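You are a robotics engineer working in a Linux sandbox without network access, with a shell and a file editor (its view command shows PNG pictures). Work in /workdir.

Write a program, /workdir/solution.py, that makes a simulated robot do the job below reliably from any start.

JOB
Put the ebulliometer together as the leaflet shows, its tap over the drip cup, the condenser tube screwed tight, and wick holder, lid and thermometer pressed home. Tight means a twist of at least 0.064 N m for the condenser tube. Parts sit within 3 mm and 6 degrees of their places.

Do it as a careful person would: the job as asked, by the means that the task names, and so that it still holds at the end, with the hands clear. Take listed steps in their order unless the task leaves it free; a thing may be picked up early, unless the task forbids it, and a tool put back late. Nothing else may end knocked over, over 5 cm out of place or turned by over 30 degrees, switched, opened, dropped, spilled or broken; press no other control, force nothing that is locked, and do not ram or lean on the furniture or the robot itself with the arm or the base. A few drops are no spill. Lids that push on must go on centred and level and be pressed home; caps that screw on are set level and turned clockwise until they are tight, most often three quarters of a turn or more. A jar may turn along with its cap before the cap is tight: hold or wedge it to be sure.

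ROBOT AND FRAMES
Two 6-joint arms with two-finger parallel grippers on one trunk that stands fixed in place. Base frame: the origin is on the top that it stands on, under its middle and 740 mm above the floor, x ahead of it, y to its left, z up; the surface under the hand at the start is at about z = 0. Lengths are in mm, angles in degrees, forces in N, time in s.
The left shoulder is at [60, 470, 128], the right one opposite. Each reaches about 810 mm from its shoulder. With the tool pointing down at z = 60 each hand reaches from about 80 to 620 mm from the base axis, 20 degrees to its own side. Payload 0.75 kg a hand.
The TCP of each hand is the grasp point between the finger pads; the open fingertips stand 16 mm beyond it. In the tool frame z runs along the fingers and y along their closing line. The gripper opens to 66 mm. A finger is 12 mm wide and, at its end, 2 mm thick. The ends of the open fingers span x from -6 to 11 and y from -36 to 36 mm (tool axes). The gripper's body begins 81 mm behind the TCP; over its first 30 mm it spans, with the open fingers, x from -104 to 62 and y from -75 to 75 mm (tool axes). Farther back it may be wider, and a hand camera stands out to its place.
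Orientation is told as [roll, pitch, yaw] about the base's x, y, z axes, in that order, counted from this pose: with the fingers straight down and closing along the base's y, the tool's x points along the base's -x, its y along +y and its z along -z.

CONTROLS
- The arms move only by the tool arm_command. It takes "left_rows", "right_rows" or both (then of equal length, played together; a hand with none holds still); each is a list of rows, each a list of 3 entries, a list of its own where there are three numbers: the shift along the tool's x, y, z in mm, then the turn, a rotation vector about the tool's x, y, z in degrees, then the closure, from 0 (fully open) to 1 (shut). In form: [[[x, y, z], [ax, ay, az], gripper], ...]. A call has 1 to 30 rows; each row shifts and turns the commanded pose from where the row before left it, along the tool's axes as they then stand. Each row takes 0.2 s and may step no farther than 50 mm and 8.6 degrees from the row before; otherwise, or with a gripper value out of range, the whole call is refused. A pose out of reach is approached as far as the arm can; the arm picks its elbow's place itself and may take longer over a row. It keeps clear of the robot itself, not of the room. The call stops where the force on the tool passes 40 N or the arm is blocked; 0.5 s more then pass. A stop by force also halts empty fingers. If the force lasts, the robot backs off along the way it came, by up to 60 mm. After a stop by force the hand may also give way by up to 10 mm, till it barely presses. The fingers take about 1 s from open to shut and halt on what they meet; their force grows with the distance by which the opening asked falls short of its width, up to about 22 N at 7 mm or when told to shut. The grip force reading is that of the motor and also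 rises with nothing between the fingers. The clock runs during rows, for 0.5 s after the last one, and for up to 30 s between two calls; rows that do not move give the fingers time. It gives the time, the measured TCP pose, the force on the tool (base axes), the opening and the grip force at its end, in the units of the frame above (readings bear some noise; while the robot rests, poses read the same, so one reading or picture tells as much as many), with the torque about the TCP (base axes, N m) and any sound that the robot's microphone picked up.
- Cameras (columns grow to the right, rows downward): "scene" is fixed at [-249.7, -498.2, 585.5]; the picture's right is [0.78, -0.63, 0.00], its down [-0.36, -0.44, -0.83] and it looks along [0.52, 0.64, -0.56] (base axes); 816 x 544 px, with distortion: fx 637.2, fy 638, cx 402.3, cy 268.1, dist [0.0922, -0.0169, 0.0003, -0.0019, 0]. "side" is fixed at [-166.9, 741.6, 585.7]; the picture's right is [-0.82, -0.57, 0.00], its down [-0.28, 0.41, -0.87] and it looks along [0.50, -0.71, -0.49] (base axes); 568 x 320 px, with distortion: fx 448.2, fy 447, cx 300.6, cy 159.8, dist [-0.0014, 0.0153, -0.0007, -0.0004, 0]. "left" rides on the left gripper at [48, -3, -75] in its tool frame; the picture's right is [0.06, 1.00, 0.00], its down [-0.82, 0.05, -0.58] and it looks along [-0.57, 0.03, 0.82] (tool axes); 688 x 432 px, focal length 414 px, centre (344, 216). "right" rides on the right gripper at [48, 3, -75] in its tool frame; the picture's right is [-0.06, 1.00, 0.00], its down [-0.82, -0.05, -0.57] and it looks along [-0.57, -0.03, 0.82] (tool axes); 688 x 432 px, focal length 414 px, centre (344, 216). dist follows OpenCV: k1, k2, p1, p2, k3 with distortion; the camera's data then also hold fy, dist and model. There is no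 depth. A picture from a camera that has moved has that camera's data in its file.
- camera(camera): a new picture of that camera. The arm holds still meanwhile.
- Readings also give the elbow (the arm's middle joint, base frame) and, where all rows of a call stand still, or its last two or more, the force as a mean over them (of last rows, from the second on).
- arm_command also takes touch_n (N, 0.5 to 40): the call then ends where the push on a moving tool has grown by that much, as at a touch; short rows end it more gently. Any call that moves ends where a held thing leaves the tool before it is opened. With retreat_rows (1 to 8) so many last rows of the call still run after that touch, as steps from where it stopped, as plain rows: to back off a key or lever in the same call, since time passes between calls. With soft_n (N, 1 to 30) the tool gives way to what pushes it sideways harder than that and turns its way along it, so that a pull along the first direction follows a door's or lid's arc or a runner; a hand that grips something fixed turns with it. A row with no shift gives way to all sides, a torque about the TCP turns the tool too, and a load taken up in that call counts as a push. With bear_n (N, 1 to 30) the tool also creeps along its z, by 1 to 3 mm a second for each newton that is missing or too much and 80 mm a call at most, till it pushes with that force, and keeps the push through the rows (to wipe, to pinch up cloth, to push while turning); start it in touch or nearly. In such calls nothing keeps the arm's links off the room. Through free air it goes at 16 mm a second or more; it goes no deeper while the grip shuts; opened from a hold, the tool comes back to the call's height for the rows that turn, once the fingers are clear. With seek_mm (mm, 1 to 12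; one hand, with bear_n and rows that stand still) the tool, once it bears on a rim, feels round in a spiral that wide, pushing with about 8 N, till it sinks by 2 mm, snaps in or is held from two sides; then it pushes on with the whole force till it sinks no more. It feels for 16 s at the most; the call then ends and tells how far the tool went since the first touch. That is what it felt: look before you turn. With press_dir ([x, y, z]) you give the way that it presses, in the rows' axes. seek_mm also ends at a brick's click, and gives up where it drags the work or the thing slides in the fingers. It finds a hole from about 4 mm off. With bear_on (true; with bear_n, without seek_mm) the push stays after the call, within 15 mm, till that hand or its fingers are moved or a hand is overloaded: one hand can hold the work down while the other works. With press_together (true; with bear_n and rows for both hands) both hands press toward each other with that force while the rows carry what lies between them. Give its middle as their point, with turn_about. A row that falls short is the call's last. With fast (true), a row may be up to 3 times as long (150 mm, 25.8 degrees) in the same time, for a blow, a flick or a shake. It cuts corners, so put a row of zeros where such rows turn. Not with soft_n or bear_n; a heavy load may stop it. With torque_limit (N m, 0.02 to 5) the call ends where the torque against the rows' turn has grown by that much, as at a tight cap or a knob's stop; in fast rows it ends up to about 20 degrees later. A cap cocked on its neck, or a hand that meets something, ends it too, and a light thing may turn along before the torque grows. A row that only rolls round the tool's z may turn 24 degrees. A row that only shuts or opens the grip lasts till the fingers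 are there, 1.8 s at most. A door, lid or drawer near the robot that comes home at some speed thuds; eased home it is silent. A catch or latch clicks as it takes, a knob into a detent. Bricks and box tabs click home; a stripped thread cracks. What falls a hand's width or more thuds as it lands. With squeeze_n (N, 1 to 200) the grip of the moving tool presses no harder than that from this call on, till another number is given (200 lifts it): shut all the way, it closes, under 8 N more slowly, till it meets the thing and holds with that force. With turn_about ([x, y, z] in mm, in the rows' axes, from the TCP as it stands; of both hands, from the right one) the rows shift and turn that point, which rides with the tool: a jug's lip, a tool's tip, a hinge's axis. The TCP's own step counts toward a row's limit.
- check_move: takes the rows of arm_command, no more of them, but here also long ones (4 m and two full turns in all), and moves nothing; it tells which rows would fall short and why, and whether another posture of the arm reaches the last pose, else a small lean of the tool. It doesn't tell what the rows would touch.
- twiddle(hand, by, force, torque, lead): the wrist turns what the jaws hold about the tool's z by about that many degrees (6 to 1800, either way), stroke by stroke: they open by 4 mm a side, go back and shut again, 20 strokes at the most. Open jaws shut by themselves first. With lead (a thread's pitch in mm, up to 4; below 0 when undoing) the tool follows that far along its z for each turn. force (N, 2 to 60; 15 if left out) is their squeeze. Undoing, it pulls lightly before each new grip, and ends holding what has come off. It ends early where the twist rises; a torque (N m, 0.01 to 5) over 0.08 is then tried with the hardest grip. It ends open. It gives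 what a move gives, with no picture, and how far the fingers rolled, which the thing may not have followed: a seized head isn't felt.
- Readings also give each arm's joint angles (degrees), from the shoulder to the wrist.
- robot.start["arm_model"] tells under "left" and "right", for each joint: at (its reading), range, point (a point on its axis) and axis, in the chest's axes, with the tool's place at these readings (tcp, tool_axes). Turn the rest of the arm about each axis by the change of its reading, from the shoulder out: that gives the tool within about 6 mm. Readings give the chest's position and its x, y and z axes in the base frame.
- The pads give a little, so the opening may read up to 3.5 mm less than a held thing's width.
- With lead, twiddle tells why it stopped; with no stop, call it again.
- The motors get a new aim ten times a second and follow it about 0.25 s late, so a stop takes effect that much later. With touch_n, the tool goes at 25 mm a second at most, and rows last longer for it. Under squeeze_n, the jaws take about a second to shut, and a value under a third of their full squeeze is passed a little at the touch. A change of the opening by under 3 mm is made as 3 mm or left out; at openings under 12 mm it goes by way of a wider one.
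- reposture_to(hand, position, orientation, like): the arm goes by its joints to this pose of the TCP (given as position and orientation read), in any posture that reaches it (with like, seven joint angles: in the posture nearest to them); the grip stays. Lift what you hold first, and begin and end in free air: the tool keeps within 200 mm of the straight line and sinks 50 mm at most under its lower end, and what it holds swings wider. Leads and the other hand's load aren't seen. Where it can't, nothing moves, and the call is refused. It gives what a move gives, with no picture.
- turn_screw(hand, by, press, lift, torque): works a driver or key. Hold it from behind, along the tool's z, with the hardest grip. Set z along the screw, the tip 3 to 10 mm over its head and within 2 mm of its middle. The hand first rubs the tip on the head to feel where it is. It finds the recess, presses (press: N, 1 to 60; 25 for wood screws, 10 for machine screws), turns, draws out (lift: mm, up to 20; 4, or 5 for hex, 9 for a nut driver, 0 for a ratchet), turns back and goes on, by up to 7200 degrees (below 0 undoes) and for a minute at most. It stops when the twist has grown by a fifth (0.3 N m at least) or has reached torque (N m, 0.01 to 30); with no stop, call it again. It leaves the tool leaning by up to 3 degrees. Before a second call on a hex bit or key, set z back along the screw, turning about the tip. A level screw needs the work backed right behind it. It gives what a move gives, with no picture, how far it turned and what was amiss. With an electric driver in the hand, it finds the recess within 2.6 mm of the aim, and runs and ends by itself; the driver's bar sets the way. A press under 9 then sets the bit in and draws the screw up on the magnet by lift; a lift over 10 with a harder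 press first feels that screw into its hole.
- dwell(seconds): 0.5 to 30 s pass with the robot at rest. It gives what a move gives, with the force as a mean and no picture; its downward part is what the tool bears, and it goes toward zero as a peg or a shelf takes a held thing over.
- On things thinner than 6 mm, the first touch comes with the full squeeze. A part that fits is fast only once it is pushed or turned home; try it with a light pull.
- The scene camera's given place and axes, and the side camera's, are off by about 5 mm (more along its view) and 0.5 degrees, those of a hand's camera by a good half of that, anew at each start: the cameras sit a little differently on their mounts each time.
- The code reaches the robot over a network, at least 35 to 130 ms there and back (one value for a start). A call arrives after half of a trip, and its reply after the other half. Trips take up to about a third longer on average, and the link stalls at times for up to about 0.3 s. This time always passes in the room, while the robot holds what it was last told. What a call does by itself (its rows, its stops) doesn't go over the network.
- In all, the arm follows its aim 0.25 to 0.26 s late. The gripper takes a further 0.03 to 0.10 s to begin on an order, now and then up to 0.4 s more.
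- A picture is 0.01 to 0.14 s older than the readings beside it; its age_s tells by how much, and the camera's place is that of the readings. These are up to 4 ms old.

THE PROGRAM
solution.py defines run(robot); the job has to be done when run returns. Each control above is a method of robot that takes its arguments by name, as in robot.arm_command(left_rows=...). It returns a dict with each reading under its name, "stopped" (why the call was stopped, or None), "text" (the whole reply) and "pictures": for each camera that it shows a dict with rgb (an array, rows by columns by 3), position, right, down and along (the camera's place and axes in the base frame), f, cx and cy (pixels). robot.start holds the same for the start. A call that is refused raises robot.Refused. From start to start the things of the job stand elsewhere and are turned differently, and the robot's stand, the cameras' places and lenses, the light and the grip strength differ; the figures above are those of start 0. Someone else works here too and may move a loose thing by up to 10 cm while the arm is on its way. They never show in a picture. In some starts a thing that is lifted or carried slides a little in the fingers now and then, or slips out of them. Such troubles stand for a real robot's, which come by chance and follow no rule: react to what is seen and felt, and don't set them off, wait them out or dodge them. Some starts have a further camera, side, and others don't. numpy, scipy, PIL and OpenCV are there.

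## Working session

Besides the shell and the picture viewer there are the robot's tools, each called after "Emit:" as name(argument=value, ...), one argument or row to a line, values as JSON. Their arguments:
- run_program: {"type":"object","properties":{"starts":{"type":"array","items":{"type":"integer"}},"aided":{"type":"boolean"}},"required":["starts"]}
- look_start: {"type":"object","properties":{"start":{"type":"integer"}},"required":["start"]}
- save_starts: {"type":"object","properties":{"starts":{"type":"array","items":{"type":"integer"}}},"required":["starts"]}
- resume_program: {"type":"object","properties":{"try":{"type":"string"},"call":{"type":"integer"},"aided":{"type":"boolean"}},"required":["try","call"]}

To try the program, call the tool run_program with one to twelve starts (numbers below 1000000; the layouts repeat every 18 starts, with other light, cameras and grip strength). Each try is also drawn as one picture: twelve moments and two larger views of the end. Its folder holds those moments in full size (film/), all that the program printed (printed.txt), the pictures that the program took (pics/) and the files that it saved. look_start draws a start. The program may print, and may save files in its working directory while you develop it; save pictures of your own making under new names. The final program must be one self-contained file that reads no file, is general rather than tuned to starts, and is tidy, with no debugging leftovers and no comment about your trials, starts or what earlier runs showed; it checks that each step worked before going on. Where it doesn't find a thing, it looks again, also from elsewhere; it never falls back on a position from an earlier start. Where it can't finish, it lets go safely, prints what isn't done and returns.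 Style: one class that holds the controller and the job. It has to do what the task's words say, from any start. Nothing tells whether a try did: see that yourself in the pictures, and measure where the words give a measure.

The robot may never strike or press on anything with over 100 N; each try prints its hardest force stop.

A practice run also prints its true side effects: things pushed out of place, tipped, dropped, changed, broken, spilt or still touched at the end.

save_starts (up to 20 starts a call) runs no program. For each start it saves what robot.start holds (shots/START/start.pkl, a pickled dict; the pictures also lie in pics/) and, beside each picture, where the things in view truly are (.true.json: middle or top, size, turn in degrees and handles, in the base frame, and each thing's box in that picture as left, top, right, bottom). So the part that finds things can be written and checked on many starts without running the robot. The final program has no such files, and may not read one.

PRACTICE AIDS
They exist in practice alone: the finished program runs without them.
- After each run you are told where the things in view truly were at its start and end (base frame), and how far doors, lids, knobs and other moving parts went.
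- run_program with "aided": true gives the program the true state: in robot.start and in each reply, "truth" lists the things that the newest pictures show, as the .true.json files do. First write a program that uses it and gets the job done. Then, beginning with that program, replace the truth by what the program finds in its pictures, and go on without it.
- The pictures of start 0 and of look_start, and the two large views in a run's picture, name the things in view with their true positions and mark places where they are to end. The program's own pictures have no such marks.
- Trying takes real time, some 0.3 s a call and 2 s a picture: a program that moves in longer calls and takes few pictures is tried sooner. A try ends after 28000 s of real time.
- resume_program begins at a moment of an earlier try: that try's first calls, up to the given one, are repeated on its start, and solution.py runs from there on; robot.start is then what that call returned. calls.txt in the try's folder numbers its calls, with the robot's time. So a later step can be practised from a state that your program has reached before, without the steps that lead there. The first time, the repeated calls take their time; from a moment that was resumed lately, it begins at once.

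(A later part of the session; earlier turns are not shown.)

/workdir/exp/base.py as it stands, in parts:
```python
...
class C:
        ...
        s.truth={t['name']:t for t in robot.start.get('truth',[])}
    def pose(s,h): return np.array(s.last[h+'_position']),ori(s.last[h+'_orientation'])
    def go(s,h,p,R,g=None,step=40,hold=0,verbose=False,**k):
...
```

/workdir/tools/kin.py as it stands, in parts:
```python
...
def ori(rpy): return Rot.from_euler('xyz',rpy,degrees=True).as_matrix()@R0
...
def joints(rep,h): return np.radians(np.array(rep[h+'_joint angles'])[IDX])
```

View /workdir/view/a.png

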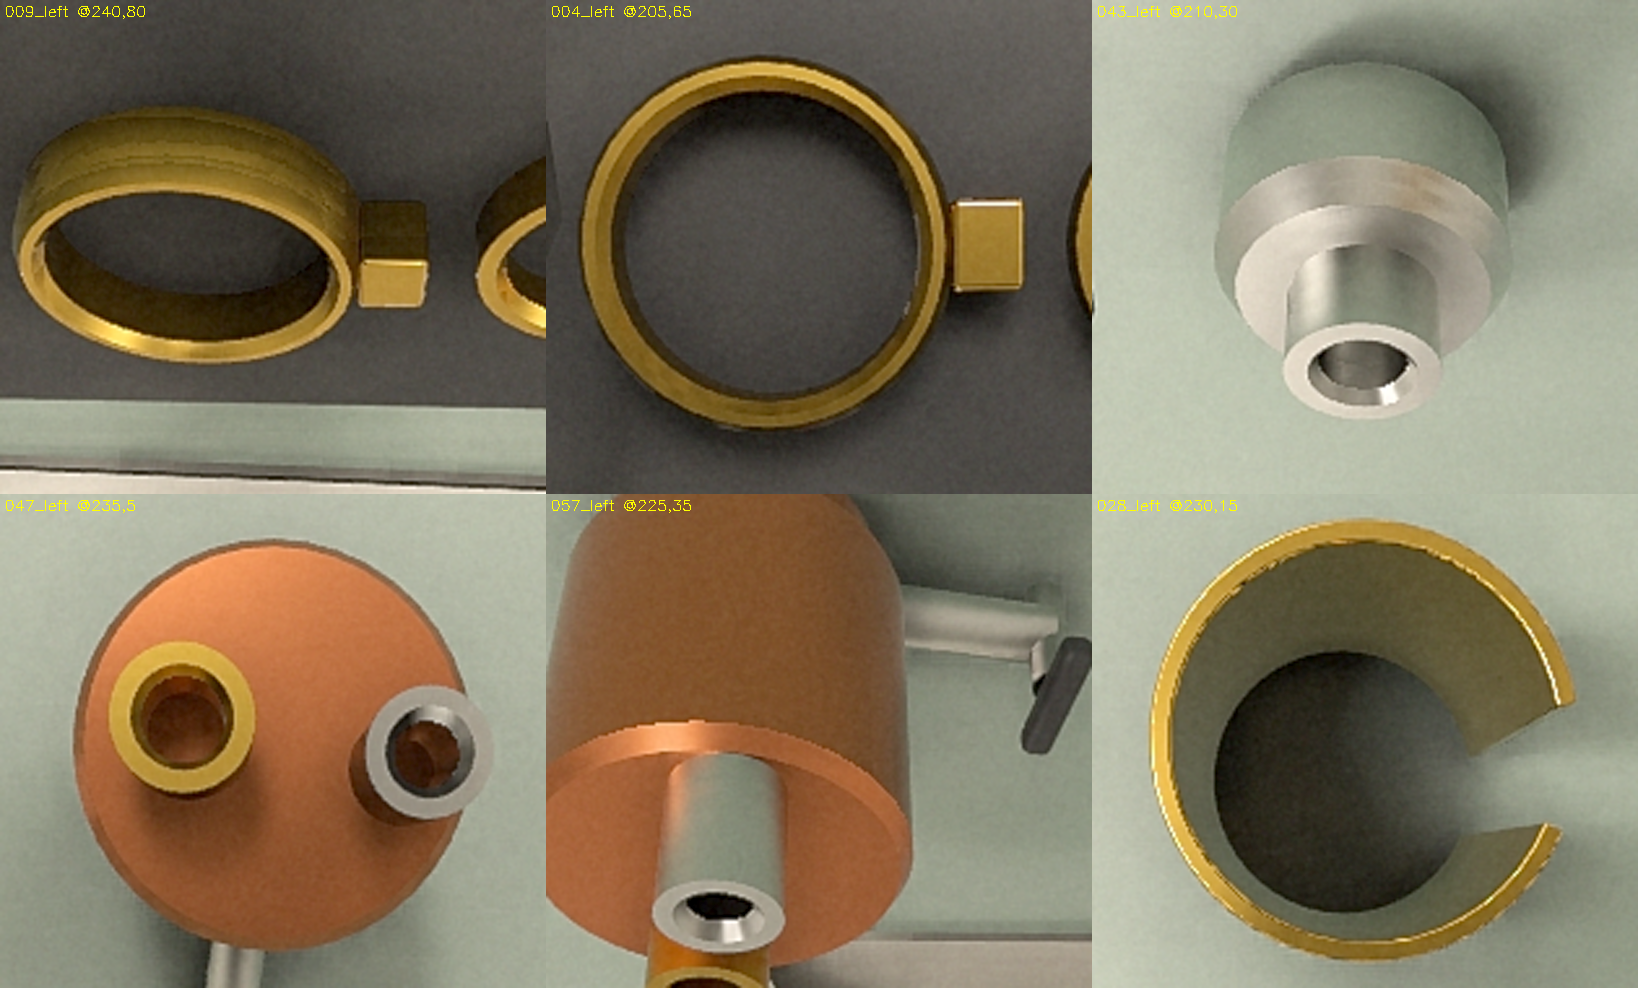

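```bash
cd /workdir; cat > tools/vis.py <<'E'
import numpy as np, cv2
from scipy.spatial.transform import Rotation as Rot
def rot(v): return Rot.from_rotvec(v).as_matrix()
def pose(p=(0,0,0),R=np.eye(3)):
    T=np.eye(4);T[:3,:3]=R;T[:3,3]=p;return T
def rz(a): return rot([0,0,np.radians(a)])
def inv(T): return pose(-T[:3,:3].T@T[:3,3],T[:3,:3].T)
def app(T,X): return X@T[:3,:3].T+T[:3,3]
def tw(v): return pose(v[:3],rot(v[3:]))
def unit(v): return v/np.maximum(np.linalg.norm(v,axis=-1,keepdims=True),1e-12)
class Shape:
    def __init__(s): s.E=[];s.S=[];s.lab=[]
    def add(s,P,T,rho,lab):
        s.E.append(np.c_[P,np.broadcast_to(T,P.shape),np.full(len(P),rho)]); s.lab+=[lab]*len(P)
    def ring(s,r,z,at=(0,0),n=48,arc=(0,360),lab=''):
        a=np.radians(arc[0]+(np.arange(n)+.5)/n*(arc[1]-arc[0]));c,d=np.cos(a),np.sin(a)
        s.add(np.c_[at[0]+r*c,at[1]+r*d,z+0*c],np.c_[-d,c,0*c],0,lab);return s
    def line(s,a,b,n=10,rho=0,lab=''):
        a=np.array(a,float);b=np.array(b,float);P=a+((np.arange(n)+.5)/n)[:,None]*(b-a)
        for r in ([rho,-rho] if rho else [0]): s.add(P,unit(b-a),r,lab)
        return s
    def limb(s,r,z0,z1,at=(0,0),n=8,lab=''): return s.line([*at,z0],[*at,z1],n,r,lab)
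    def lathe(s,outer,inner=None,at=(0,0),slot=None): s.S.append(('l',np.array(outer,float),None if inner is None else np.array(inner,float),np.array(at,float),slot));return s
    def box(s,lo,hi): s.S.append(('b',np.array(lo,float),np.array(hi,float)));return s
    def done(s):
        s.E=np.vstack(s.E);s.lab=np.array(s.lab);m=abs(s.E[:,6:7])+1
        s.lo=(s.E[:,:3]-m).min(0);s.hi=(s.E[:,:3]+m).max(0)
        for q in s.S:
            if q[0]=='b': s.lo=np.minimum(s.lo,q[1]);s.hi=np.maximum(s.hi,q[2])
            else:
                r=q[1][:,0].max();s.lo=np.minimum(s.lo,[*(q[3]-r),q[1][0,1]]);s.hi=np.maximum(s.hi,[*(q[3]+r),q[1][-1,1]])
        return s
    def inside(s,X,m=.15):
        o=np.zeros(X.shape[:-1],bool);z=X[...,2]
        for q in s.S:
            if q[0]=='b': o|=((X>q[1]+m)&(X<q[2]-m)).all(-1)
            else:
                _,out,inn,at,slot=q;r=np.hypot(X[...,0]-at[0],X[...,1]-at[1])
                k=(z>out[0,1]+m)&(z<out[-1,1]-m)&(r<np.interp(z,out[:,1],out[:,0])-m)
                if inn is not None: k&=r>np.interp(z,inn[:,1],inn[:,0])+m
                if slot: k&=abs(X[...,0])>-X[...,1]*np.tan(np.radians(slot))
                o|=k
        return o
    def hides(s,X,eye):
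        d=eye-X;L=np.linalg.norm(d,axis=1);d=d/L[:,None];d[abs(d)<1e-9]=1e-9
        a=(s.lo-X)/d;b=(s.hi-X)/d;t0=np.maximum(np.minimum(a,b).max(1),.6);t1=np.minimum(np.maximum(a,b).min(1),L)
        k=t1>t0;o=np.zeros(len(X),bool)
        if k.any():
            t=t0[k,None]+(t1-t0)[k,None]*np.linspace(0,1,48)**1.5
            o[k]=s.inside(X[k,None]+t[...,None]*d[k,None]).any(1)
        return o
    def points(s,eye):
        P,T,rho=s.E[:,:3],s.E[:,3:6],s.E[:,6:7]
        v=eye-P;v=v-(v*T).sum(1,keepdims=True)*T;d=np.linalg.norm(v,axis=1,keepdims=True)+1e-9;v=v/d
        k=np.minimum(abs(rho)/d,1)
        return P+rho*np.sqrt(1-k*k)*np.cross(T,v)+abs(rho)*k*v,T
class View:
    def __init__(s,p):
        s.rgb=p['rgb'];s.f=np.array([p['f'],p.get('fy',p['f'])]);s.c=np.array([p['cx'],p['cy']])-.5
        s.read=pose(p['position'],Rot.from_matrix(np.c_[p['right'],p['down'],p['along']]).as_matrix());s.T=s.read.copy()
        if 'dist' in p:
            K=np.array([[s.f[0],0,s.c[0]],[0,s.f[1],s.c[1]],[0,0,1]]);s.rgb=cv2.undistort(s.rgb,K,np.array(p['dist'],float))
        g=np.log(cv2.GaussianBlur(s.rgb.astype(np.float32),(0,0),.7)+16)
        s.feat=np.dstack([g.mean(2),1.5*(g[...,0]-g[...,1]),1.0*(.5*g[...,0]+.5*g[...,1]-g[...,2])]).astype(np.float32)
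        s.h,s.w=s.rgb.shape[:2];s.free=np.zeros((s.h,s.w),np.uint8);s.free[3:-3,3:-3]=1
    def proj(s,Xc): return Xc[...,:2]/np.maximum(Xc[...,2:],1e-6)*s.f+s.c
    def ok(s,u):
        i=np.clip(np.rint(u),0,[s.w-1,s.h-1]).astype(int);return s.free[i[...,1],i[...,0]]>0
    def edges(s,sh,T,others=()):
        """visible edge samples: idx, X(cam), u, n"""
        M=inv(s.T)@T;eye=inv(M)[:3,3];X,D=sh.points(eye);Xc=app(M,X);u=s.proj(Xc)
        i=np.flatnonzero((Xc[:,2]>20)&s.ok(u))
        if len(i): i=i[~sh.hides(X[i],eye)]
        for so,To in others:
            if len(i): A=inv(To)@T;i=i[~so.hides(app(A,X[i]),app(A,eye))]
        t=unit(s.proj(Xc[i]+.1*D[i]@M[:3,:3].T)-u[i])
        return i,Xc[i],u[i],np.c_[-t[:,1],t[:,0]]
    def profile(s,u,n,R,step=.5):
        k=np.arange(-R-step,R+step*1.01,step);t=np.c_[n[:,1],-n[:,0]];acc=0
        for a in(-1.5,0,1.5):
            q=((u+a*t)[:,None]+k[None,:,None]*n[:,None]).astype(np.float32)
            acc=acc+cv2.remap(s.feat,q[...,0],q[...,1],cv2.INTER_CUBIC,borderMode=cv2.BORDER_REPLICATE)/3
            if a==0: ok=s.ok(q)
        g=(acc[:,2:]-acc[:,:-2])/(2*step)
        return k[1:-1],np.linalg.norm(g,axis=2)*ok[:,1:-1],g
    def match(s,u,n,sig,g0=.03):
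        k,g,_=s.profile(u,n,np.ceil(3*sig)+1)
        a,b,c=g[:,:-2],g[:,1:-1],g[:,2:];pk=(b>a)&(b>=c)&(a>0)&(c>0)
        d=k[1:-1]+.25*(a-c)/np.minimum(a-2*b+c,-1e-9)*pk
        w=pk*b*b/(b*b+g0*g0)*np.exp(-.5*(d/sig)**2)
        W=w.sum(1);return (w*d).sum(1)/(W+1e-9),W/(W+.15)*np.minimum(w.max(1)*3,1)
    def grad(s,Xc,n):
        a=n*s.f/Xc[:,2:];return np.c_[a,-(a*Xc[:,:2]).sum(1)/Xc[:,2]]
def fingermask(views):
    g=np.max([cv2.GaussianBlur(v.rgb.mean(2),(0,0),1) for v in views],0)
    return cv2.dilate((g<95).astype(np.uint8),np.ones((7,7)))
def draw(v,world,sc=2):
    im=cv2.resize((255*(v.rgb[...,::-1]/255.)**.75).astype(np.uint8),None,fx=sc,fy=sc,interpolation=cv2.INTER_CUBIC)
    for n,(sh,T) in world.items():
        i,Xc,u,nn=v.edges(sh,T,[w for m,w in world.items() if m!=n])
        for q in u: cv2.circle(im,tuple(np.rint(((q+.5)*sc-.5)*8).astype(int)),7,(255,0,255),-1,cv2.LINE_AA,3)
    return im
E
cat > tools/parts.py <<'E'
from vis import *
import json,os
D0=dict(pz=14,pf=2.5,pr=6,px=65,py=75,Ay=15,Ao=24.2,Ai=22.4,Ab=20.8,Az=26,Abz=24.2,Aw=25.3,By=-48,Bo=22,Bi=20.2,Bb=18.5,Bz=22,Bbz=20.3,Kx=6.1,Ky0=-11,Ky1=-20.5,Kz=26,
 Lr=19,Lz=18,Ls=16,Lsz=22,Ln=9,Lh=6.4,Lb=5,Lbz=32.5,Lt=34,L0=18.5,
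 Ur=16.5,Ui=14.7,U0=15,Uz=38,
 Cr=29,Ci=26.3,Cz=75,Ca=19,
 Or=29,Oz=72,Ot=27,Otz=75,O0=22,O0z=0,O1z=16,Px=-12,Pr=9.2,Pi=6.5,Pz=88,Qx=19,Qr=7.6,Qi=5.5,Qz=93,Ty=-60,Tz=22,Tr=4,Hy=-58,Hz=38,Hx=10,Hr=2.8,
 Jr=18,Ji=15.3,Jz=62,Dr=21.5,Dz=13,Di=5.7,
 Wr=9.5,W0=11,W1=20,Ww=2.8,Wz=29,
 Nr=12,N0=12,N1=26,Nt=4.5,Nz=104,
 Mr=7.5,M0=18,M1=33,Mt=4,Mz=178,
 Gx=95,Gy=25,Gz=34,G0=3)
if os.path.exists('/workdir/tools/dims.json'): D0.update(json.load(open('/workdir/tools/dims.json')))
class NS:
    def __init__(s,d): s.__dict__.update(d)
def make(name,D=D0):
    d=NS(D);s=Shape()
    if name=='foot':
        for g in(1,-1):
            s.line([g*(d.px-d.pf),-66,d.pz-d.pf],[g*(d.px-d.pf),66,d.pz-d.pf],30,d.pf,'p');s.line([-56,g*(d.py-d.pf),d.pz-d.pf],[56,g*(d.py-d.pf),d.pz-d.pf],26,d.pf,'p')
        s.box([-d.px,-d.py,0],[d.px,d.py,d.pz-d.pf]).box([-d.px+d.pf,-d.py+d.pf,0],[d.px-d.pf,d.py-d.pf,d.pz]).box([-d.px+.75,-d.py+.75,0],[d.px-.75,d.py-.75,d.pz-.75])
        a=(0,d.Ay);s.ring(d.Ao,d.Az,a,lab='Ao').ring(d.Ai,d.Az,a,lab='Ai').ring(d.Ab,d.Abz,a,lab='Ab').ring(d.Aw,d.pz,a,lab='Aw').ring(d.Ab,d.pz,a,lab='Ab0').lathe([(d.Aw,d.pz),(d.Aw,d.Az-5),(d.Ao,d.Az)],[(d.Ab,d.Abz),(d.Ai,d.Az)],a)
        a=(0,d.By);s.ring(d.Bo,d.Bz,a,lab='Bo').ring(d.Bi,d.Bz,a,lab='Bi').ring(d.Bb,d.Bbz,a,lab='Bb').ring(d.Bo,d.pz,a,lab='Bo0').ring(d.Bb,d.pz,a,lab='Bb0').lathe([(d.Bo,d.pz),(d.Bo,d.Bz)],[(d.Bb,d.Bbz),(d.Bi,d.Bz)],a)
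        for g in(1,-1): s.line([g*d.Kx,d.Ky0,d.Kz],[g*d.Kx,d.Ky1,d.Kz],5,lab='K')
        s.line([-d.Kx,d.Ky1,d.Kz],[d.Kx,d.Ky1,d.Kz],5,lab='K').box([-d.Kx,d.Ky1,d.pz],[d.Kx,d.Ky0,d.Kz])
    if name=='lamp':
        s.ring(d.Lr,d.Lz,lab='Lr').ring(d.Ls,d.Lsz,lab='Ls').ring(d.Ln,d.Lsz,n=24,lab='Ln0').ring(d.Ln,d.Lt,n=32,lab='Ln').ring(d.Lh,d.Lt,n=24,lab='Lh').ring(d.Lb,d.Lbz,n=24,lab='Lb').ring(d.L0,0,lab='L0').limb(d.Lr,2,d.Lz).limb(d.Ln,d.Lsz,d.Lt,n=5)
        s.lathe([(d.L0,0),(d.Lr,1),(d.Lr,d.Lz),(d.Ls,d.Lsz),(d.Ln,d.Lsz+.01),(d.Ln,d.Lt)],[(-1,22),(d.Lb,22.01),(d.Lb,d.Lbz),(d.Lh,d.Lt)])
    if name=='cup':
        s.ring(d.Ur,d.Uz,lab='Ur').ring(d.Ui,d.Uz,lab='Ui').ring(d.U0,0,lab='U0').limb(d.Ur,6,d.Uz,n=12).lathe([(d.U0,0),(d.Ur,3),(d.Ur,d.Uz)],[(-1,2),(d.Ui,2.01)])
    if name=='chimney':
        arc=(-90+d.Ca,270-d.Ca)
        for r in(d.Cr,d.Ci): s.ring(r,d.Cz,n=60,arc=arc,lab='top').ring(r,0,n=48,arc=arc,lab='bot')
        s.limb(d.Cr,0,d.Cz,n=20)
        for a in np.radians(arc):
            for r in(d.Cr,d.Ci): s.line([r*np.cos(a),r*np.sin(a),0],[r*np.cos(a),r*np.sin(a),d.Cz],14,lab='slot')
        s.lathe([(d.Cr,0),(d.Cr,d.Cz)],[(d.Ci,0),(d.Ci,1)],slot=d.Ca)
    if name=='boiler':
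        s.ring(d.Or,d.Oz,n=60,lab='Or').ring(d.Ot,d.Otz,n=60,lab='Ot').ring(d.Or,d.O1z,lab='O1').ring(d.O0,0,lab='O0').limb(d.Or,d.O1z,d.Oz,n=16).lathe([(d.O0,0),(25,4),(25,d.O1z-.01),(d.Or,d.O1z),(d.Or,d.Oz),(d.Ot,d.Otz)])
        for x,r,i,z in((d.Px,d.Pr,d.Pi,d.Pz),(d.Qx,d.Qr,d.Qi,d.Qz)):
            a=(x,0);s.ring(r,z,a,32,lab='port').ring(i,z,a,24,lab='hole').ring(r,d.Otz,a,24,lab='pb').limb(r,d.Otz,z,a,5).lathe([(r,d.Otz),(r,z)],[(i-1.3,z-1.5),(i,z)],a)
        s.line([0,-31,d.Tz],[0,d.Ty+4,d.Tz],10,d.Tr,'tap').line([-d.Hx+2,d.Hy,d.Hz],[d.Hx-2,d.Hy,d.Hz],8,d.Hr,'handle')
    if name=='jacket':
        s.ring(d.Jr,d.Jz,lab='Jr').ring(d.Ji,d.Jz,lab='Ji').ring(d.Jr,0,lab='J0').limb(d.Jr,0,d.Jz,n=16).lathe([(d.Jr,0),(d.Jr,d.Jz)],[(5.5,3),(d.Ji,3.01)])
    if name=='lid':
        s.ring(d.Dr,d.Dz,lab='Dr').ring(d.Di,d.Dz,n=24,lab='Di').ring(d.Dr,0,lab='D0').limb(d.Dr,0,d.Dz,n=5).lathe([(d.Dr,0),(d.Dr,d.Dz)],[(d.Di,0),(d.Di,1)])
    if name=='wick':
        s.ring(d.Wr,d.W1,n=32,lab='W1').ring(d.Wr,d.W0,n=32,lab='W0').limb(d.Wr,d.W0,d.W1,n=4).limb(d.Ww,d.W1+2,d.Wz,n=4).ring(d.Ww,d.Wz,n=12).lathe([(4.5,0),(4.5,d.W0-.01),(d.Wr,d.W0),(d.Wr,d.W1),(d.Ww,d.W1+.01),(d.Ww,d.Wz)])
    if name=='tube':
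        s.ring(d.Nr,d.N1,n=32,lab='N1').ring(d.Nr,d.N0,n=32,lab='N0').limb(d.Nr,d.N0,d.N1,n=5).limb(d.Nt,d.N1,d.Nz-2,n=24).ring(d.Nt,d.Nz-1,n=16).lathe([(5,0),(5,d.N0-.01),(d.Nr,d.N0),(d.Nr,d.N1),(d.Nt,d.N1+.01),(d.Nt,d.Nz)])
    if name=='thermo':
        s.ring(d.Mr,d.M1,n=24,lab='M1').ring(d.Mr,d.M0,n=24,lab='M0').limb(d.Mr,d.M0,d.M1,n=5).limb(d.Mt,d.M1,d.Mz-2,n=40).ring(d.Mt,d.Mz-1,n=16).lathe([(3.5,0),(3.5,d.M0-.01),(d.Mr,d.M0),(d.Mr,d.M1),(d.Mt,d.M1+.01),(d.Mt,d.Mz)])
    if name=='rack':
        for g in(1,-1):
            for z in(d.G0,d.Gz): s.line([-d.Gx,g*d.Gy,z],[d.Gx,g*d.Gy,z],36).line([g*d.Gx,-d.Gy,z],[g*d.Gx,d.Gy,z],12)
            for k in(1,-1): s.line([g*d.Gx,k*d.Gy,d.G0],[g*d.Gx,k*d.Gy,d.Gz],8)
        s.box([-d.Gx,-d.Gy,0],[d.Gx,d.Gy,d.Gz])
    return s.done()
NAMES={'ebulliometer foot':'foot','spirit lamp':'lamp','slotted chimney':'chimney','copper boiler':'boiler','cooling jacket':'jacket','drip cup':'cup','wick holder':'wick','condenser tube':'tube','jacket lid':'lid','thermometer':'thermo','thermometer holder':'rack'}
def tpose(t):
    n=NAMES[t['name']];R=rz(t['yaw']);p=np.array([*t['centre'][:2],t['foot_top_z'][0]])
    if n=='boiler': p+=R@[0,BOFF,0]
    return pose(p,R)
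BOFF=17
E
cat > tools/ov.py <<'E'
import sys,pickle;sys.path.insert(0,'tools')
from parts import *
L=pickle.load(open(sys.argv[1]+'/log.pkl','rb'));pics=[e for e in L if e['kind']=='pic']
S={n:make(n) for n in NAMES.values()};ims=[]
for k in map(int,sys.argv[2:]):
    e=pics[k];v=View(e['pic']);W={NAMES[t['name']]:(S[NAMES[t['name']]],tpose(t)) for t in e['truth'] if t['name'] in NAMES}
    ims.append(draw(v,W,1.2)[::-1,::-1])
cv2.imwrite('view/a.png',np.vstack([np.hstack(ims[i:i+2]) for i in range(0,len(ims),2)]))
E
python3 tools/ov.py runs/003_start0 1 10 16 20 26 32
```

```text
(no output)
```

View /workdir/view/a.png

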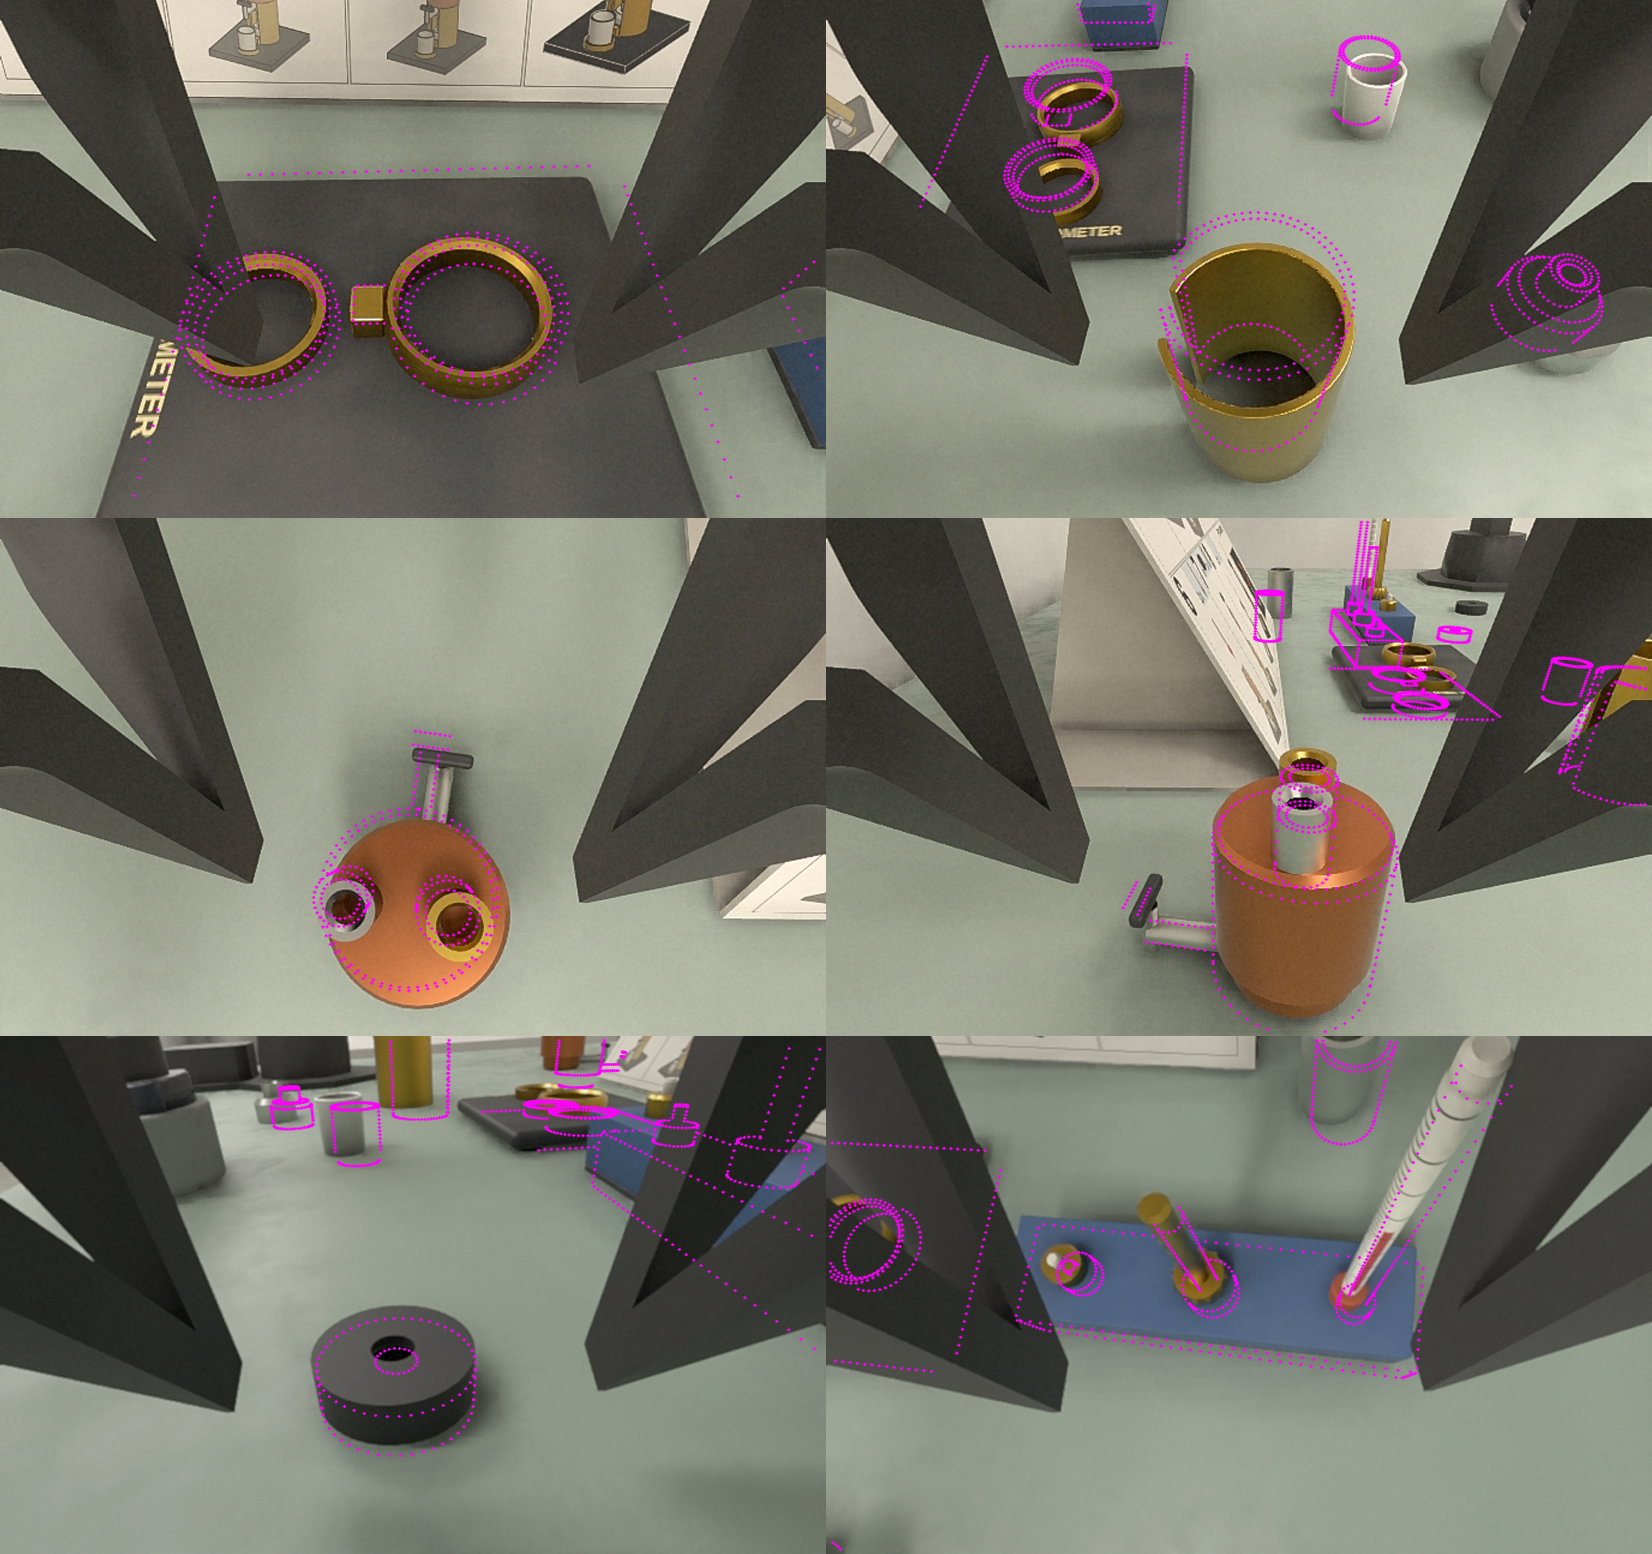

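```bash
cd /workdir; cat >> tools/vis.py <<'E'
NB=12
def chamfer(v):
    if hasattr(v,'dt'): return v.dt
    f=cv2.GaussianBlur(v.feat,(0,0),.7);gx=cv2.Sobel(f,-1,1,0,scale=1/8);gy=cv2.Sobel(f,-1,0,1,scale=1/8)
    a,b,c=(gx*gx).sum(2),(gx*gy).sum(2),(gy*gy).sum(2);th=.5*np.arctan2(2*b,a-c);m=np.sqrt(.5*(a+c+np.hypot(a-c,2*b)))
    t=max(.012,3*np.median(m))
    e=(cv2.Canny((m*np.cos(th)*4000).astype(np.int16),(m*np.sin(th)*4000).astype(np.int16),t*4000,1.6*t*4000,L2gradient=True)>0)&(v.free>0)
    v.emap=e
    v.dt=np.stack([cv2.distanceTransform((~(e&(np.cos(2*(th-k*np.pi/NB))>np.cos(np.radians(36))))).astype(np.uint8),cv2.DIST_L2,3) for k in range(NB)])
    return v.dt
def score(v,Xc,n,xi,sig):
    """Xc (N,3), xi (K,6) twists in camera frame"""
    dt=chamfer(v);R=Rot.from_rotvec(xi[:,3:]).as_matrix();u=v.proj(Xc@R.transpose(0,2,1)+xi[:,None,:3])
    i=np.clip(np.rint(u),0,[v.w-1,v.h-1]).astype(int);b=np.rint(np.arctan2(n[:,1],n[:,0])/np.pi*NB).astype(int)%NB
    s=np.exp(-.5*(dt[b,i[...,1],i[...,0]]/sig)**2)
    return np.where(v.free[i[...,1],i[...,0]]>0,s,.3).mean(1)
def jac(v,Xc,n):
    g=v.grad(Xc,n);return np.c_[g,np.cross(Xc,g)]
def search(v,Xc,n,C,rng,K=3000,top=6):
    Lc=np.linalg.cholesky(C+1e-12*np.eye(6));k=rng.permutation(len(Xc))[:200];Xc,n=Xc[k],n[k]
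    J=jac(v,Xc,n)@Lc;H=J.T@J/len(J);z=rng.normal(size=(K,6))*1.2
    for sig in(6,4,2.7,1.8,1.3):
        s=score(v,Xc,n,z@Lc.T,sig)-.004*(z*z).sum(1);o=np.argsort(-s)[:K//12];z=z[o]
        if sig==1.3: break
        Q=np.linalg.cholesky(np.linalg.inv(H/(.35*sig)**2+4*np.eye(6)))
        z=np.r_[z,np.repeat(z,5,0)+rng.normal(size=(5*len(z),6))@Q.T]
    out=[]
    for q in z:
        if all((q-p)@H@(q-p)>4 for p in out): out.append(q)
        if len(out)==top: break
    return np.array(out)@Lc.T
E
cat > tools/ba.py <<'E'
import sys,pickle;sys.path.insert(0,'tools')
from parts import *
from kin import *
np.set_printoptions(precision=2,suppress=True,linewidth=200)
rng=np.random.default_rng(0)
def adj(T):
    R,p=T[:3,:3],T[:3,3];A=np.zeros((6,6));A[:3,:3]=A[3:,3:]=R;A[:3,3:]=np.cross(p,R.T).T;return A
def lg(T): return np.r_[T[:3,3],Rot.from_matrix(T[:3,:3]).as_rotvec()]
def load(run):
    L=pickle.load(open(run+'/log.pkl','rb'));pics=[e for e in L if e['kind']=='pic'];V=[]
    for e in pics:
        v=View(e['pic']);v.hand=e['hand'];v.e=e;r=e['reply']
        v.W={NAMES[t['name']]:t for t in e['truth'] if t['name'] in NAMES}
        if v.hand in('left','right'): v.tool=pose(r[v.hand+'_position'],ori(r[v.hand+'_orientation']));v.q=joints(r,v.hand)
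        V.append(v)
    for h in('left','right'):
        w=[v for v in V if v.hand==h]
        if w:
            m=fingermask(w)
            for v in w: v.free[m>0]=0
    return L,V
def key(n,t): return (n,*t['centre'],t['yaw'])
def world(v,S,O): return {n:(S[n],O[key(n,t)]) for n,t in v.W.items()}
def alledges(v,W):
    o=[v.edges(sh,T,[w for m,w in W.items() if m!=n]) for n,(sh,T) in W.items()]
    return [np.concatenate([e[k] for e in o]) for k in(1,2,3)]
def align(v,W,C,sigs=(2,1.5,1.2,1)):
    T0=v.T.copy();Xc,u,n=alledges(v,W);best=(-9,T0)
    if len(Xc)<30: return 0
    for xi in search(v,Xc,n,C,rng):
        M=tw(xi)
        for sig in sigs:
            X=app(M,Xc);d,w=v.match(v.proj(X),n,sig);J=jac(v,X,n);Ci=np.linalg.inv(C);w=w/4
            M=tw(np.linalg.solve(J.T@(J*w[:,None])+Ci,J.T@(w*d)-Ci@lg(M)))@M
        s=score(v,Xc,n,lg(M)[None],1.2)[0]
        if s>best[0]: best=(s,T0@inv(M))
    v.T=best[1];return best[0]
def ba(V,O,O0,D,free,sigs):
    keys=list(O);nv=len(V);no=len(keys);N=6*nv+3*no+len(free)
    for sig in sigs:
        S={n:make(n,D) for n in NAMES.values()};dS={}
        for j,f in enumerate(free):
            for n in S:
                s2=make(n,{**D,f:D[f]+.01})
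                if abs(s2.E-S[n].E).max()>0: dS.setdefault(n,[]).append((j,s2))
        H=np.zeros((N,N));b=np.zeros(N);rs=[]
        for a,v in enumerate(V):
            W=world(v,S,O);v.info=np.zeros((6,6));v.nw=0
            for n,(sh,T) in W.items():
                i,Xc,u,nn=v.edges(sh,T,[w for m,w in W.items() if m!=n])
                if len(i)<5: continue
                d,w=v.match(u,nn,sig);w=w*np.minimum(1,(250/Xc[:,2])**2);J=jac(v,Xc,nn);M=inv(v.T)@T;rs.append(np.c_[d,w]);v.info+=J.T@(J*w[:,None]);v.nw+=w.sum()
                k=keys.index(key(n,v.W[n]));cols=list(range(6*a,6*a+6))+list(range(6*nv+3*k,6*nv+3*k+3));Js=[J,(J@adj(M))[:,[0,1,5]]]
                eye=inv(M)[:3,3];X0=sh.points(eye)[0][i]
                for j,s2 in dS.get(n,[]):
                    Js.append((((s2.points(eye)[0][i]-X0)@M[:3,:3].T)*J[:,:3]).sum(1)[:,None]/.01);cols.append(6*nv+3*no+j)
                J=np.hstack(Js);H[np.ix_(cols,cols)]+=J.T@(J*w[:,None]);b[cols]+=J.T@(w*d)
            Ci=np.linalg.inv(v.C);sl=slice(6*a,6*a+6);H[sl,sl]+=Ci;b[sl]-=Ci@lg(inv(v.T)@v.read)
        for k,q in enumerate(keys):
            sl=slice(6*nv+3*k,6*nv+3*k+3);Ci=np.diag(1/np.array([.4,.4,.007])**2);H[sl,sl]+=Ci;b[sl]-=Ci@lg(inv(O0[q])@O[q])[[0,1,5]]
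        for j,f in enumerate(free):
            c=6*nv+3*no+j;p=PRI.get(f,(D0[f],2.));H[c,c]+=1/p[1]**2;b[c]-=(D[f]-p[0])/p[1]**2
        x=np.linalg.solve(H,b);rs=np.vstack(rs);print('sig',sig,'rms',np.sqrt((rs[:,0]**2*rs[:,1]).sum()/rs[:,1].sum()).round(3),'w',rs[:,1].mean().round(3))
        for a,v in enumerate(V): v.T=v.T@inv(tw(x[6*a:6*a+6]))
        for k,q in enumerate(keys): e=x[6*nv+3*k:][:3];O[q]=O[q]@tw(np.array([e[0],e[1],0,0,0,e[2]]))
        for j,f in enumerate(free): D[f]+=x[6*nv+3*no+j]
    return S,np.sqrt(np.diag(np.linalg.inv(H)))
PRI=dict(px=(65,.05),py=(75,.05),Gx=(95,.1),Gy=(25,.1),Gz=(34,.2),Az=(26,.3),Lt=(34,.3),Uz=(38,.3),Cz=(75,.3),Qz=(93,.3),Jz=(62,.3),Dz=(13,.3),Wz=(29,.5),Nz=(104,.5),Mz=(178,.5))
def prior(v,mm=5,deg=3):
    if not hasattr(v,'tool'): return np.diag(np.r_[4,4,8,[.01]*3]**2)
    A=adj(inv(v.read)@v.tool);return A@np.diag(np.r_[[mm]*3,[np.radians(deg)]*3]**2)@A.T
def sheet(V,S,O,ks,sc=1.2,out='view/a.png'):
    ims=[draw(V[k],world(V[k],S,O),sc)[::-1,::-1] for k in ks];cv2.imwrite(out,np.vstack([np.hstack(ims[i:i+2]) for i in range(0,len(ims),2)]))
if __name__=='__main__':
    L,V=load(sys.argv[1]);D=dict(D0);S={n:make(n) for n in NAMES.values()}
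    O={key(n,t):tpose(t) for v in V for n,t in v.W.items()};O0=dict(O)
    for k,v in enumerate(V):
        v.C=prior(v);s=align(v,world(v,S,O),v.C);print(k,v.hand,v.e['tag'],round(s,2),end='; ')
    S,sd=ba(V,O,O0,D,list(D),[2,2,2,1.5,1.5,1.5,1.2,1.2,1,1,1,1])
    print({k:(round(D[k],2),round(float(s),2)) for k,s in zip(D,sd[-len(D):])}.__repr__().replace('np.float64',''))
    for k,v in enumerate(V):
        E=v.T@inv(v.read)@v.tool;print(k,v.hand[0],np.degrees(v.q).round(0),E[:3,3]-v.tool[:3,3],np.degrees(lg(v.T@inv(v.read))[3:]),'tool',np.degrees(lg(inv(v.tool)@E)[3:]),np.degrees(np.sqrt(np.diag(np.linalg.inv(v.info+1e-6*np.eye(6)))[3:])).max().round(2))
    pickle.dump((D,O,[v.T for v in V]),open('view/ba.pkl','wb'));sheet(V,S,O,[1,10,15,20,26,32])
E
time python3 tools/ba.py runs/003_start0
```

```text
0 left ebulliometer foot 0.62; 1 left ebulliometer foot 0.6; 2 left ebulliometer foot 0.62; 3 left ebulliometer foot 0.56; 4 left ebulliometer foot 0.6; 5 left ebulliometer foot 0.57; 6 left drip cup 0.59; 7 left drip cup 0.79; 8 left drip cup 0.76; 9 left slotted chimney 0.65; 10 left slotted chimney 0.62; 11 left slotted chimney 0.65; 12 left slotted chimney 0.76; 13 left spirit lamp 0.73; 14 left spirit lamp 0.67; 15 left spirit lamp 0.69; 16 left copper boiler 0.59; 17 left copper boiler 0.63; 18 left copper boiler 0.64; 19 left copper boiler 0.53; 20 left copper boiler 0.54; 21 left copper boiler 0.55; 22 left copper boiler 0.59; 23 left copper boiler 0.63; 24 right jacket lid 0.88; 25 right jacket lid 0.87; 26 right jacket lid 0.56; 27 right cooling jacket 0.74; 28 right cooling jacket 0.74; 29 right wick holder 0.68; 30 right wick holder 0.56; 31 right condenser tube 0.57; 32 right condenser tube 0.7; 33 right thermometer 0.56; sig 2 rms 0.745 w 0.695
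sig 2 rms 0.67 w 0.699
sig 2 rms 0.64 w 0.701
sig 1.5 rms 0.599 w 0.678
sig 1.5 rms 0.58 w 0.679
sig 1.5 rms 0.573 w 0.68
sig 1.2 rms 0.541 w 0.659
sig 1.2 rms 0.527 w 0.661
sig 1 rms 0.496 w 0.643
sig 1 rms 0.485 w 0.647
sig 1 rms 0.473 w 0.649
sig 1 rms 0.467 w 0.649
{'pz': ((14.61), 0.11), 'pf': ((4.11), 0.15), 'pr': ((6.0), 2.0), 'px': ((65.07), 0.04), 'py': ((74.94), 0.05), 'Ay': ((15.05), 0.1), 'Ao': ((23.96), 0.03), 'Ai': ((22.05), 0.03), 'Ab': ((20.99), 0.03), 'Az': ((26.16), 0.1), 'Abz': ((23.52), 0.11), 'Aw': ((24.95), 0.05), 'By': ((-47.61), 0.08), 'Bo': ((21.79), 0.03), 'Bi': ((20.13), 0.03), 'Bb': ((18.11), 0.03), 'Bz': ((22.15), 0.11), 'Bbz': ((19.22), 0.12), 'Kx': ((5.82), 0.05), 'Ky0': ((-11.0), 2.0), 'Ky1': ((-19.24), 0.12), 'Kz': ((25.56), 0.13), 'Lr': ((18.9), 0.05), 'Lz': ((17.01), 0.15), 'Ls': ((15.95), 0.05), 'Lsz': ((21.7), 0.13), 'Ln': ((9.49), 0.04), 'Lh': ((6.46), 0.04), 'Lb': ((5.46), 0.05), 'Lbz': ((31.51), 0.17), 'Lt': ((33.7), 0.12), 'L0': ((18.65), 0.1), 'Ur': ((16.28), 0.04), 'Ui': ((14.16), 0.05), 'U0': ((13.57), 0.23), 'Uz': ((38.34), 0.12), 'Cr': ((28.71), 0.04), 'Ci': ((25.93), 0.04), 'Cz': ((75.09), 0.13), 'Ca': ((17.57), 0.1), 'Or': ((29.09), 0.09), 'Oz': ((69.53), 0.25), 'Ot': ((27.34), 0.08), 'Otz': ((73.06), 0.24), 'O0': ((20.61), 1.61), 'O0z': ((0.0), 2.0), 'O1z': ((17.54), 0.36), 'Px': ((-12.87), 0.06), 'Pr': ((9.4), 0.04), 'Pi': ((6.42), 0.04), 'Pz': ((86.97), 0.22), 'Qx': ((18.93), 0.06), 'Qr': ((8.19), 0.03), 'Qi': ((5.52), 0.04), 'Qz': ((92.99), 0.22), 'Ty': ((-60.0), 2.0), 'Tz': ((18.93), 0.39), 'Tr': ((3.41), 0.06), 'Hy': ((-58.34), 0.19), 'Hz': ((34.11), 0.36), 'Hx': ((10.0), 2.0), 'Hr': ((1.72), 0.05), 'Jr': ((17.97), 0.07), 'Ji': ((14.7), 0.07), 'Jz': ((61.84), 0.12), 'Dr': ((21.33), 0.07), 'Dz': ((12.68), 0.1), 'Di': ((5.53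), 0.05), 'Wr': ((9.34), 0.04), 'W0': ((11.44), 0.12), 'W1': ((20.0), 0.11), 'Ww': ((3.25), 0.05), 'Wz': ((27.86), 0.12), 'Nr': ((11.32), 0.04), 'N0': ((12.92), 0.13), 'N1': ((26.07), 0.12), 'Nt': ((4.62), 0.03), 'Nz': ((103.23), 0.18), 'Mr': ((7.59), 0.06), 'M0': ((18.34), 0.19), 'M1': ((32.43), 0.16), 'Mt': ((3.9), 0.03), 'Mz': ((178.36), 0.22), 'Gx': ((95.3), 0.07), 'Gy': ((25.15), 0.04), 'Gz': ((33.49), 0.1), 'G0': ((3.57), 0.11)}
0 l [49. 37. 67. 22. 96. 47.] [-1.43 -2.31 -1.65] [ 1.08 -2.51  1.4 ] tool [-0.24 -2.51 -1.75] 0.16
1 l [62. 23. 89.  0. 69. 62.] [-4.28 -3.79  3.78] [-0.93 -1.99 -0.34] tool [ 0.94 -1.99  0.33] 0.12
2 l [ 75.  19. 102. -30.  57.  91.] [-11.56  -6.49   3.86] [-1.93 -1.13 -1.75] tool [ 2.49 -1.14  0.75] 0.18
3 l [ 58.   6. 120.   1.  29.  -2.] [-6.89 -2.86  5.8 ] [-1.31 -1.98 -0.08] tool [-0.93 -2.12  0.5 ] 0.04
4 l [ 57.  20.  91.   0.  68. -32.] [-3.79 -4.18  3.53] [-0.94 -2.79  0.61] tool [-2.79 -0.97 -0.59] 0.11
5 l [ 46.  21.  94.  22.  64. -94.] [-1.61 -0.2   1.03] [ 0.01 -2.73  1.27] tool [-2.39  1.77 -0.47] 0.05
6 l [ 76.  26.  86.  -7.  97. -13.] [ -5.42 -11.89  -3.17] [-0.6  -1.95  1.21] tool [-1.1  -0.58 -2.02] 0.1
7 l [ 77.  12. 104.  -1.  65. -12.] [-5.43 -9.89  1.17] [-1.26 -1.87  0.88] tool [-1.85 -1.26 -0.92] 0.25
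8 l [ 70.   6. 120.  25.  38. -58.] [-3.71 -6.    1.9 ] [-1.04 -2.21  0.87] tool [-2.58 -0.21  0.2 ] 0.06
9 l [ 71.   7. 104. -10.  96. -18.] [ -3.68 -11.01  -0.54] [-1.89 -2.75 -0.05] tool [-2.44 -1.87 -1.3 ] 0.08
10 l [ 60. -16. 127.  -1.  69. -29.] [-2.18 -9.16  2.79] [-0.83 -2.34  0.59] tool [-2.33 -0.83 -0.63] 0.03
11 l [  38.  -14.  130.   22.   65. -102.] [-1.64 -2.95  1.32] [ 0.39 -3.21  1.05] tool [-2.41  2.39 -0.2 ] 0.03
12 l [  51.   -3.  116.    8.   73. -131.] [-2.84 -6.68  1.07] [-0.6  -2.77  0.78] tool [-0.75  2.77 -0.64] 0.05
13 l [ 90.  15. 105.  -1.  90.   0.] [ -6.17 -11.57  -3.98] [-2.24 -2.19 -0.18] tool [-1.98 -2.23 -0.96] 0.25
14 l [ 89.  -6. 129.  -1.  58. -31.] [ -7.7  -10.57   1.07] [-2.4  -1.61  0.32] tool [-2.59 -1.26 -0.38] 0.16
15 l [ 69. -15. 144.  32.  42. -84.] [-2.13 -5.34  0.73] [-0.84 -2.34  0.87] tool [-2.48  0.88  0.16] 0.15
16 l [  7.  26.  73.   4. 110.   7.] [-0.28  1.7  -3.86] [ 1.25 -3.35  0.17] tool [-1.04 -3.35 -0.72] 0.15
17 l [ 10.   0. 108.   1.  73.   9.] [0.85 0.36 2.18] [ 1.63 -2.57  0.42] tool [-1.63 -2.57 -0.39] 0.15
18 l [ 14. -18. 134.  -8.  40.  20.] [-1.9  -2.57  6.4 ] [ 0.57 -2.63  0.19] tool [-0.59 -2.64  0.09] 0.28
19 l [ -9. -11. 128.  27.  51. -69.] [-3.43  4.55  2.26] [ 2.18 -1.88  1.32] tool [-3.16  0.2   0.05] 0.1
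20 l [ -12.    8.  105.   27.   74. -112.] [-2.64  3.71 -0.97] [ 2.53 -1.54  1.29] tool [-1.95  2.53 -0.46] 0.05
21 l [  -0.   19.   84.   11.   88. -142.] [-1.15  0.59 -0.31] [ 1.99 -2.08  1.03] tool [-0.11  2.89 -0.99] 0.03
22 l [   8.   16.   87.    2.   82. -172.] [-1.58 -0.51  1.48] [ 1.16 -2.46  0.77] tool [ 1.07  2.47 -0.84] 0.08
23 l [  10.   16.   88.   -0.   82. -175.] [-1.62 -2.01  1.81] [ 1.03 -2.61 -0.64] tool [1.34 2.51 0.47] 0.12
24 r [ 75.  12. 112.  -7.  84. -12.] [ 0.57 -5.71 -7.36] [-1.13 -0.23  0.11] tool [0.26 1.13 0.01] 3.58
25 r [ 68.  -9. 135.  -1.  54. -21.] [-0.24 -1.81 -8.29] [-1.46  0.53 -3.95] tool [-0.57  1.49  3.93] 0.8
26 r [ 55. -24. 155.  28.  31. -58.] [ 0.05  2.83 -6.11] [-0.53  1.96 -1.96] tool [-0.95  0.53  2.61] 0.03
27 r [34. 33. 66. 13. 98. 18.] [ 1.13 -1.16 -5.7 ] [-0.43  1.88 -1.67] tool [-0.74  1.71  1.74] 0.14
28 r [39. 18. 92.  7. 71. 21.] [ 2.92 -1.97 -7.38] [-0.34  1.85 -0.45] tool [-0.17  1.81  0.66] 619.68
29 r [58. 17. 94. 13. 73. 38.] [ 1.7  -1.62 -6.22] [-1.21  1.65 -2.02] tool [0.3  1.67 2.33] 0.11
30 r [ 81.   6. 123. -46.  41. 101.] [11.73 -6.26 -6.8 ] [-0.43  0.42 -2.49] tool [1.66 0.25 1.94] 0.07
31 r [ 80. -11. 136. -44.  43.  97.] [10.1  -5.17 -6.23] [-0.49  0.56 -3.09] tool [2.04 0.28 2.42] 0.05
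32 r [46. 10. 90. 17. 94. 30.] [ 0.06 -0.69 -5.14] [-0.96  1.68 -1.6 ] tool [-0.18  1.65  1.87] 0.04
33 r [ 85. -35. 143. -35.  58.  87.] [ 7.99 -4.8  -6.21] [-0.69  1.05 -2.71] tool [1.91 0.85 2.14] 0.07
real	0m14.558s
user	0m14.328s
sys	0m0.544s
```

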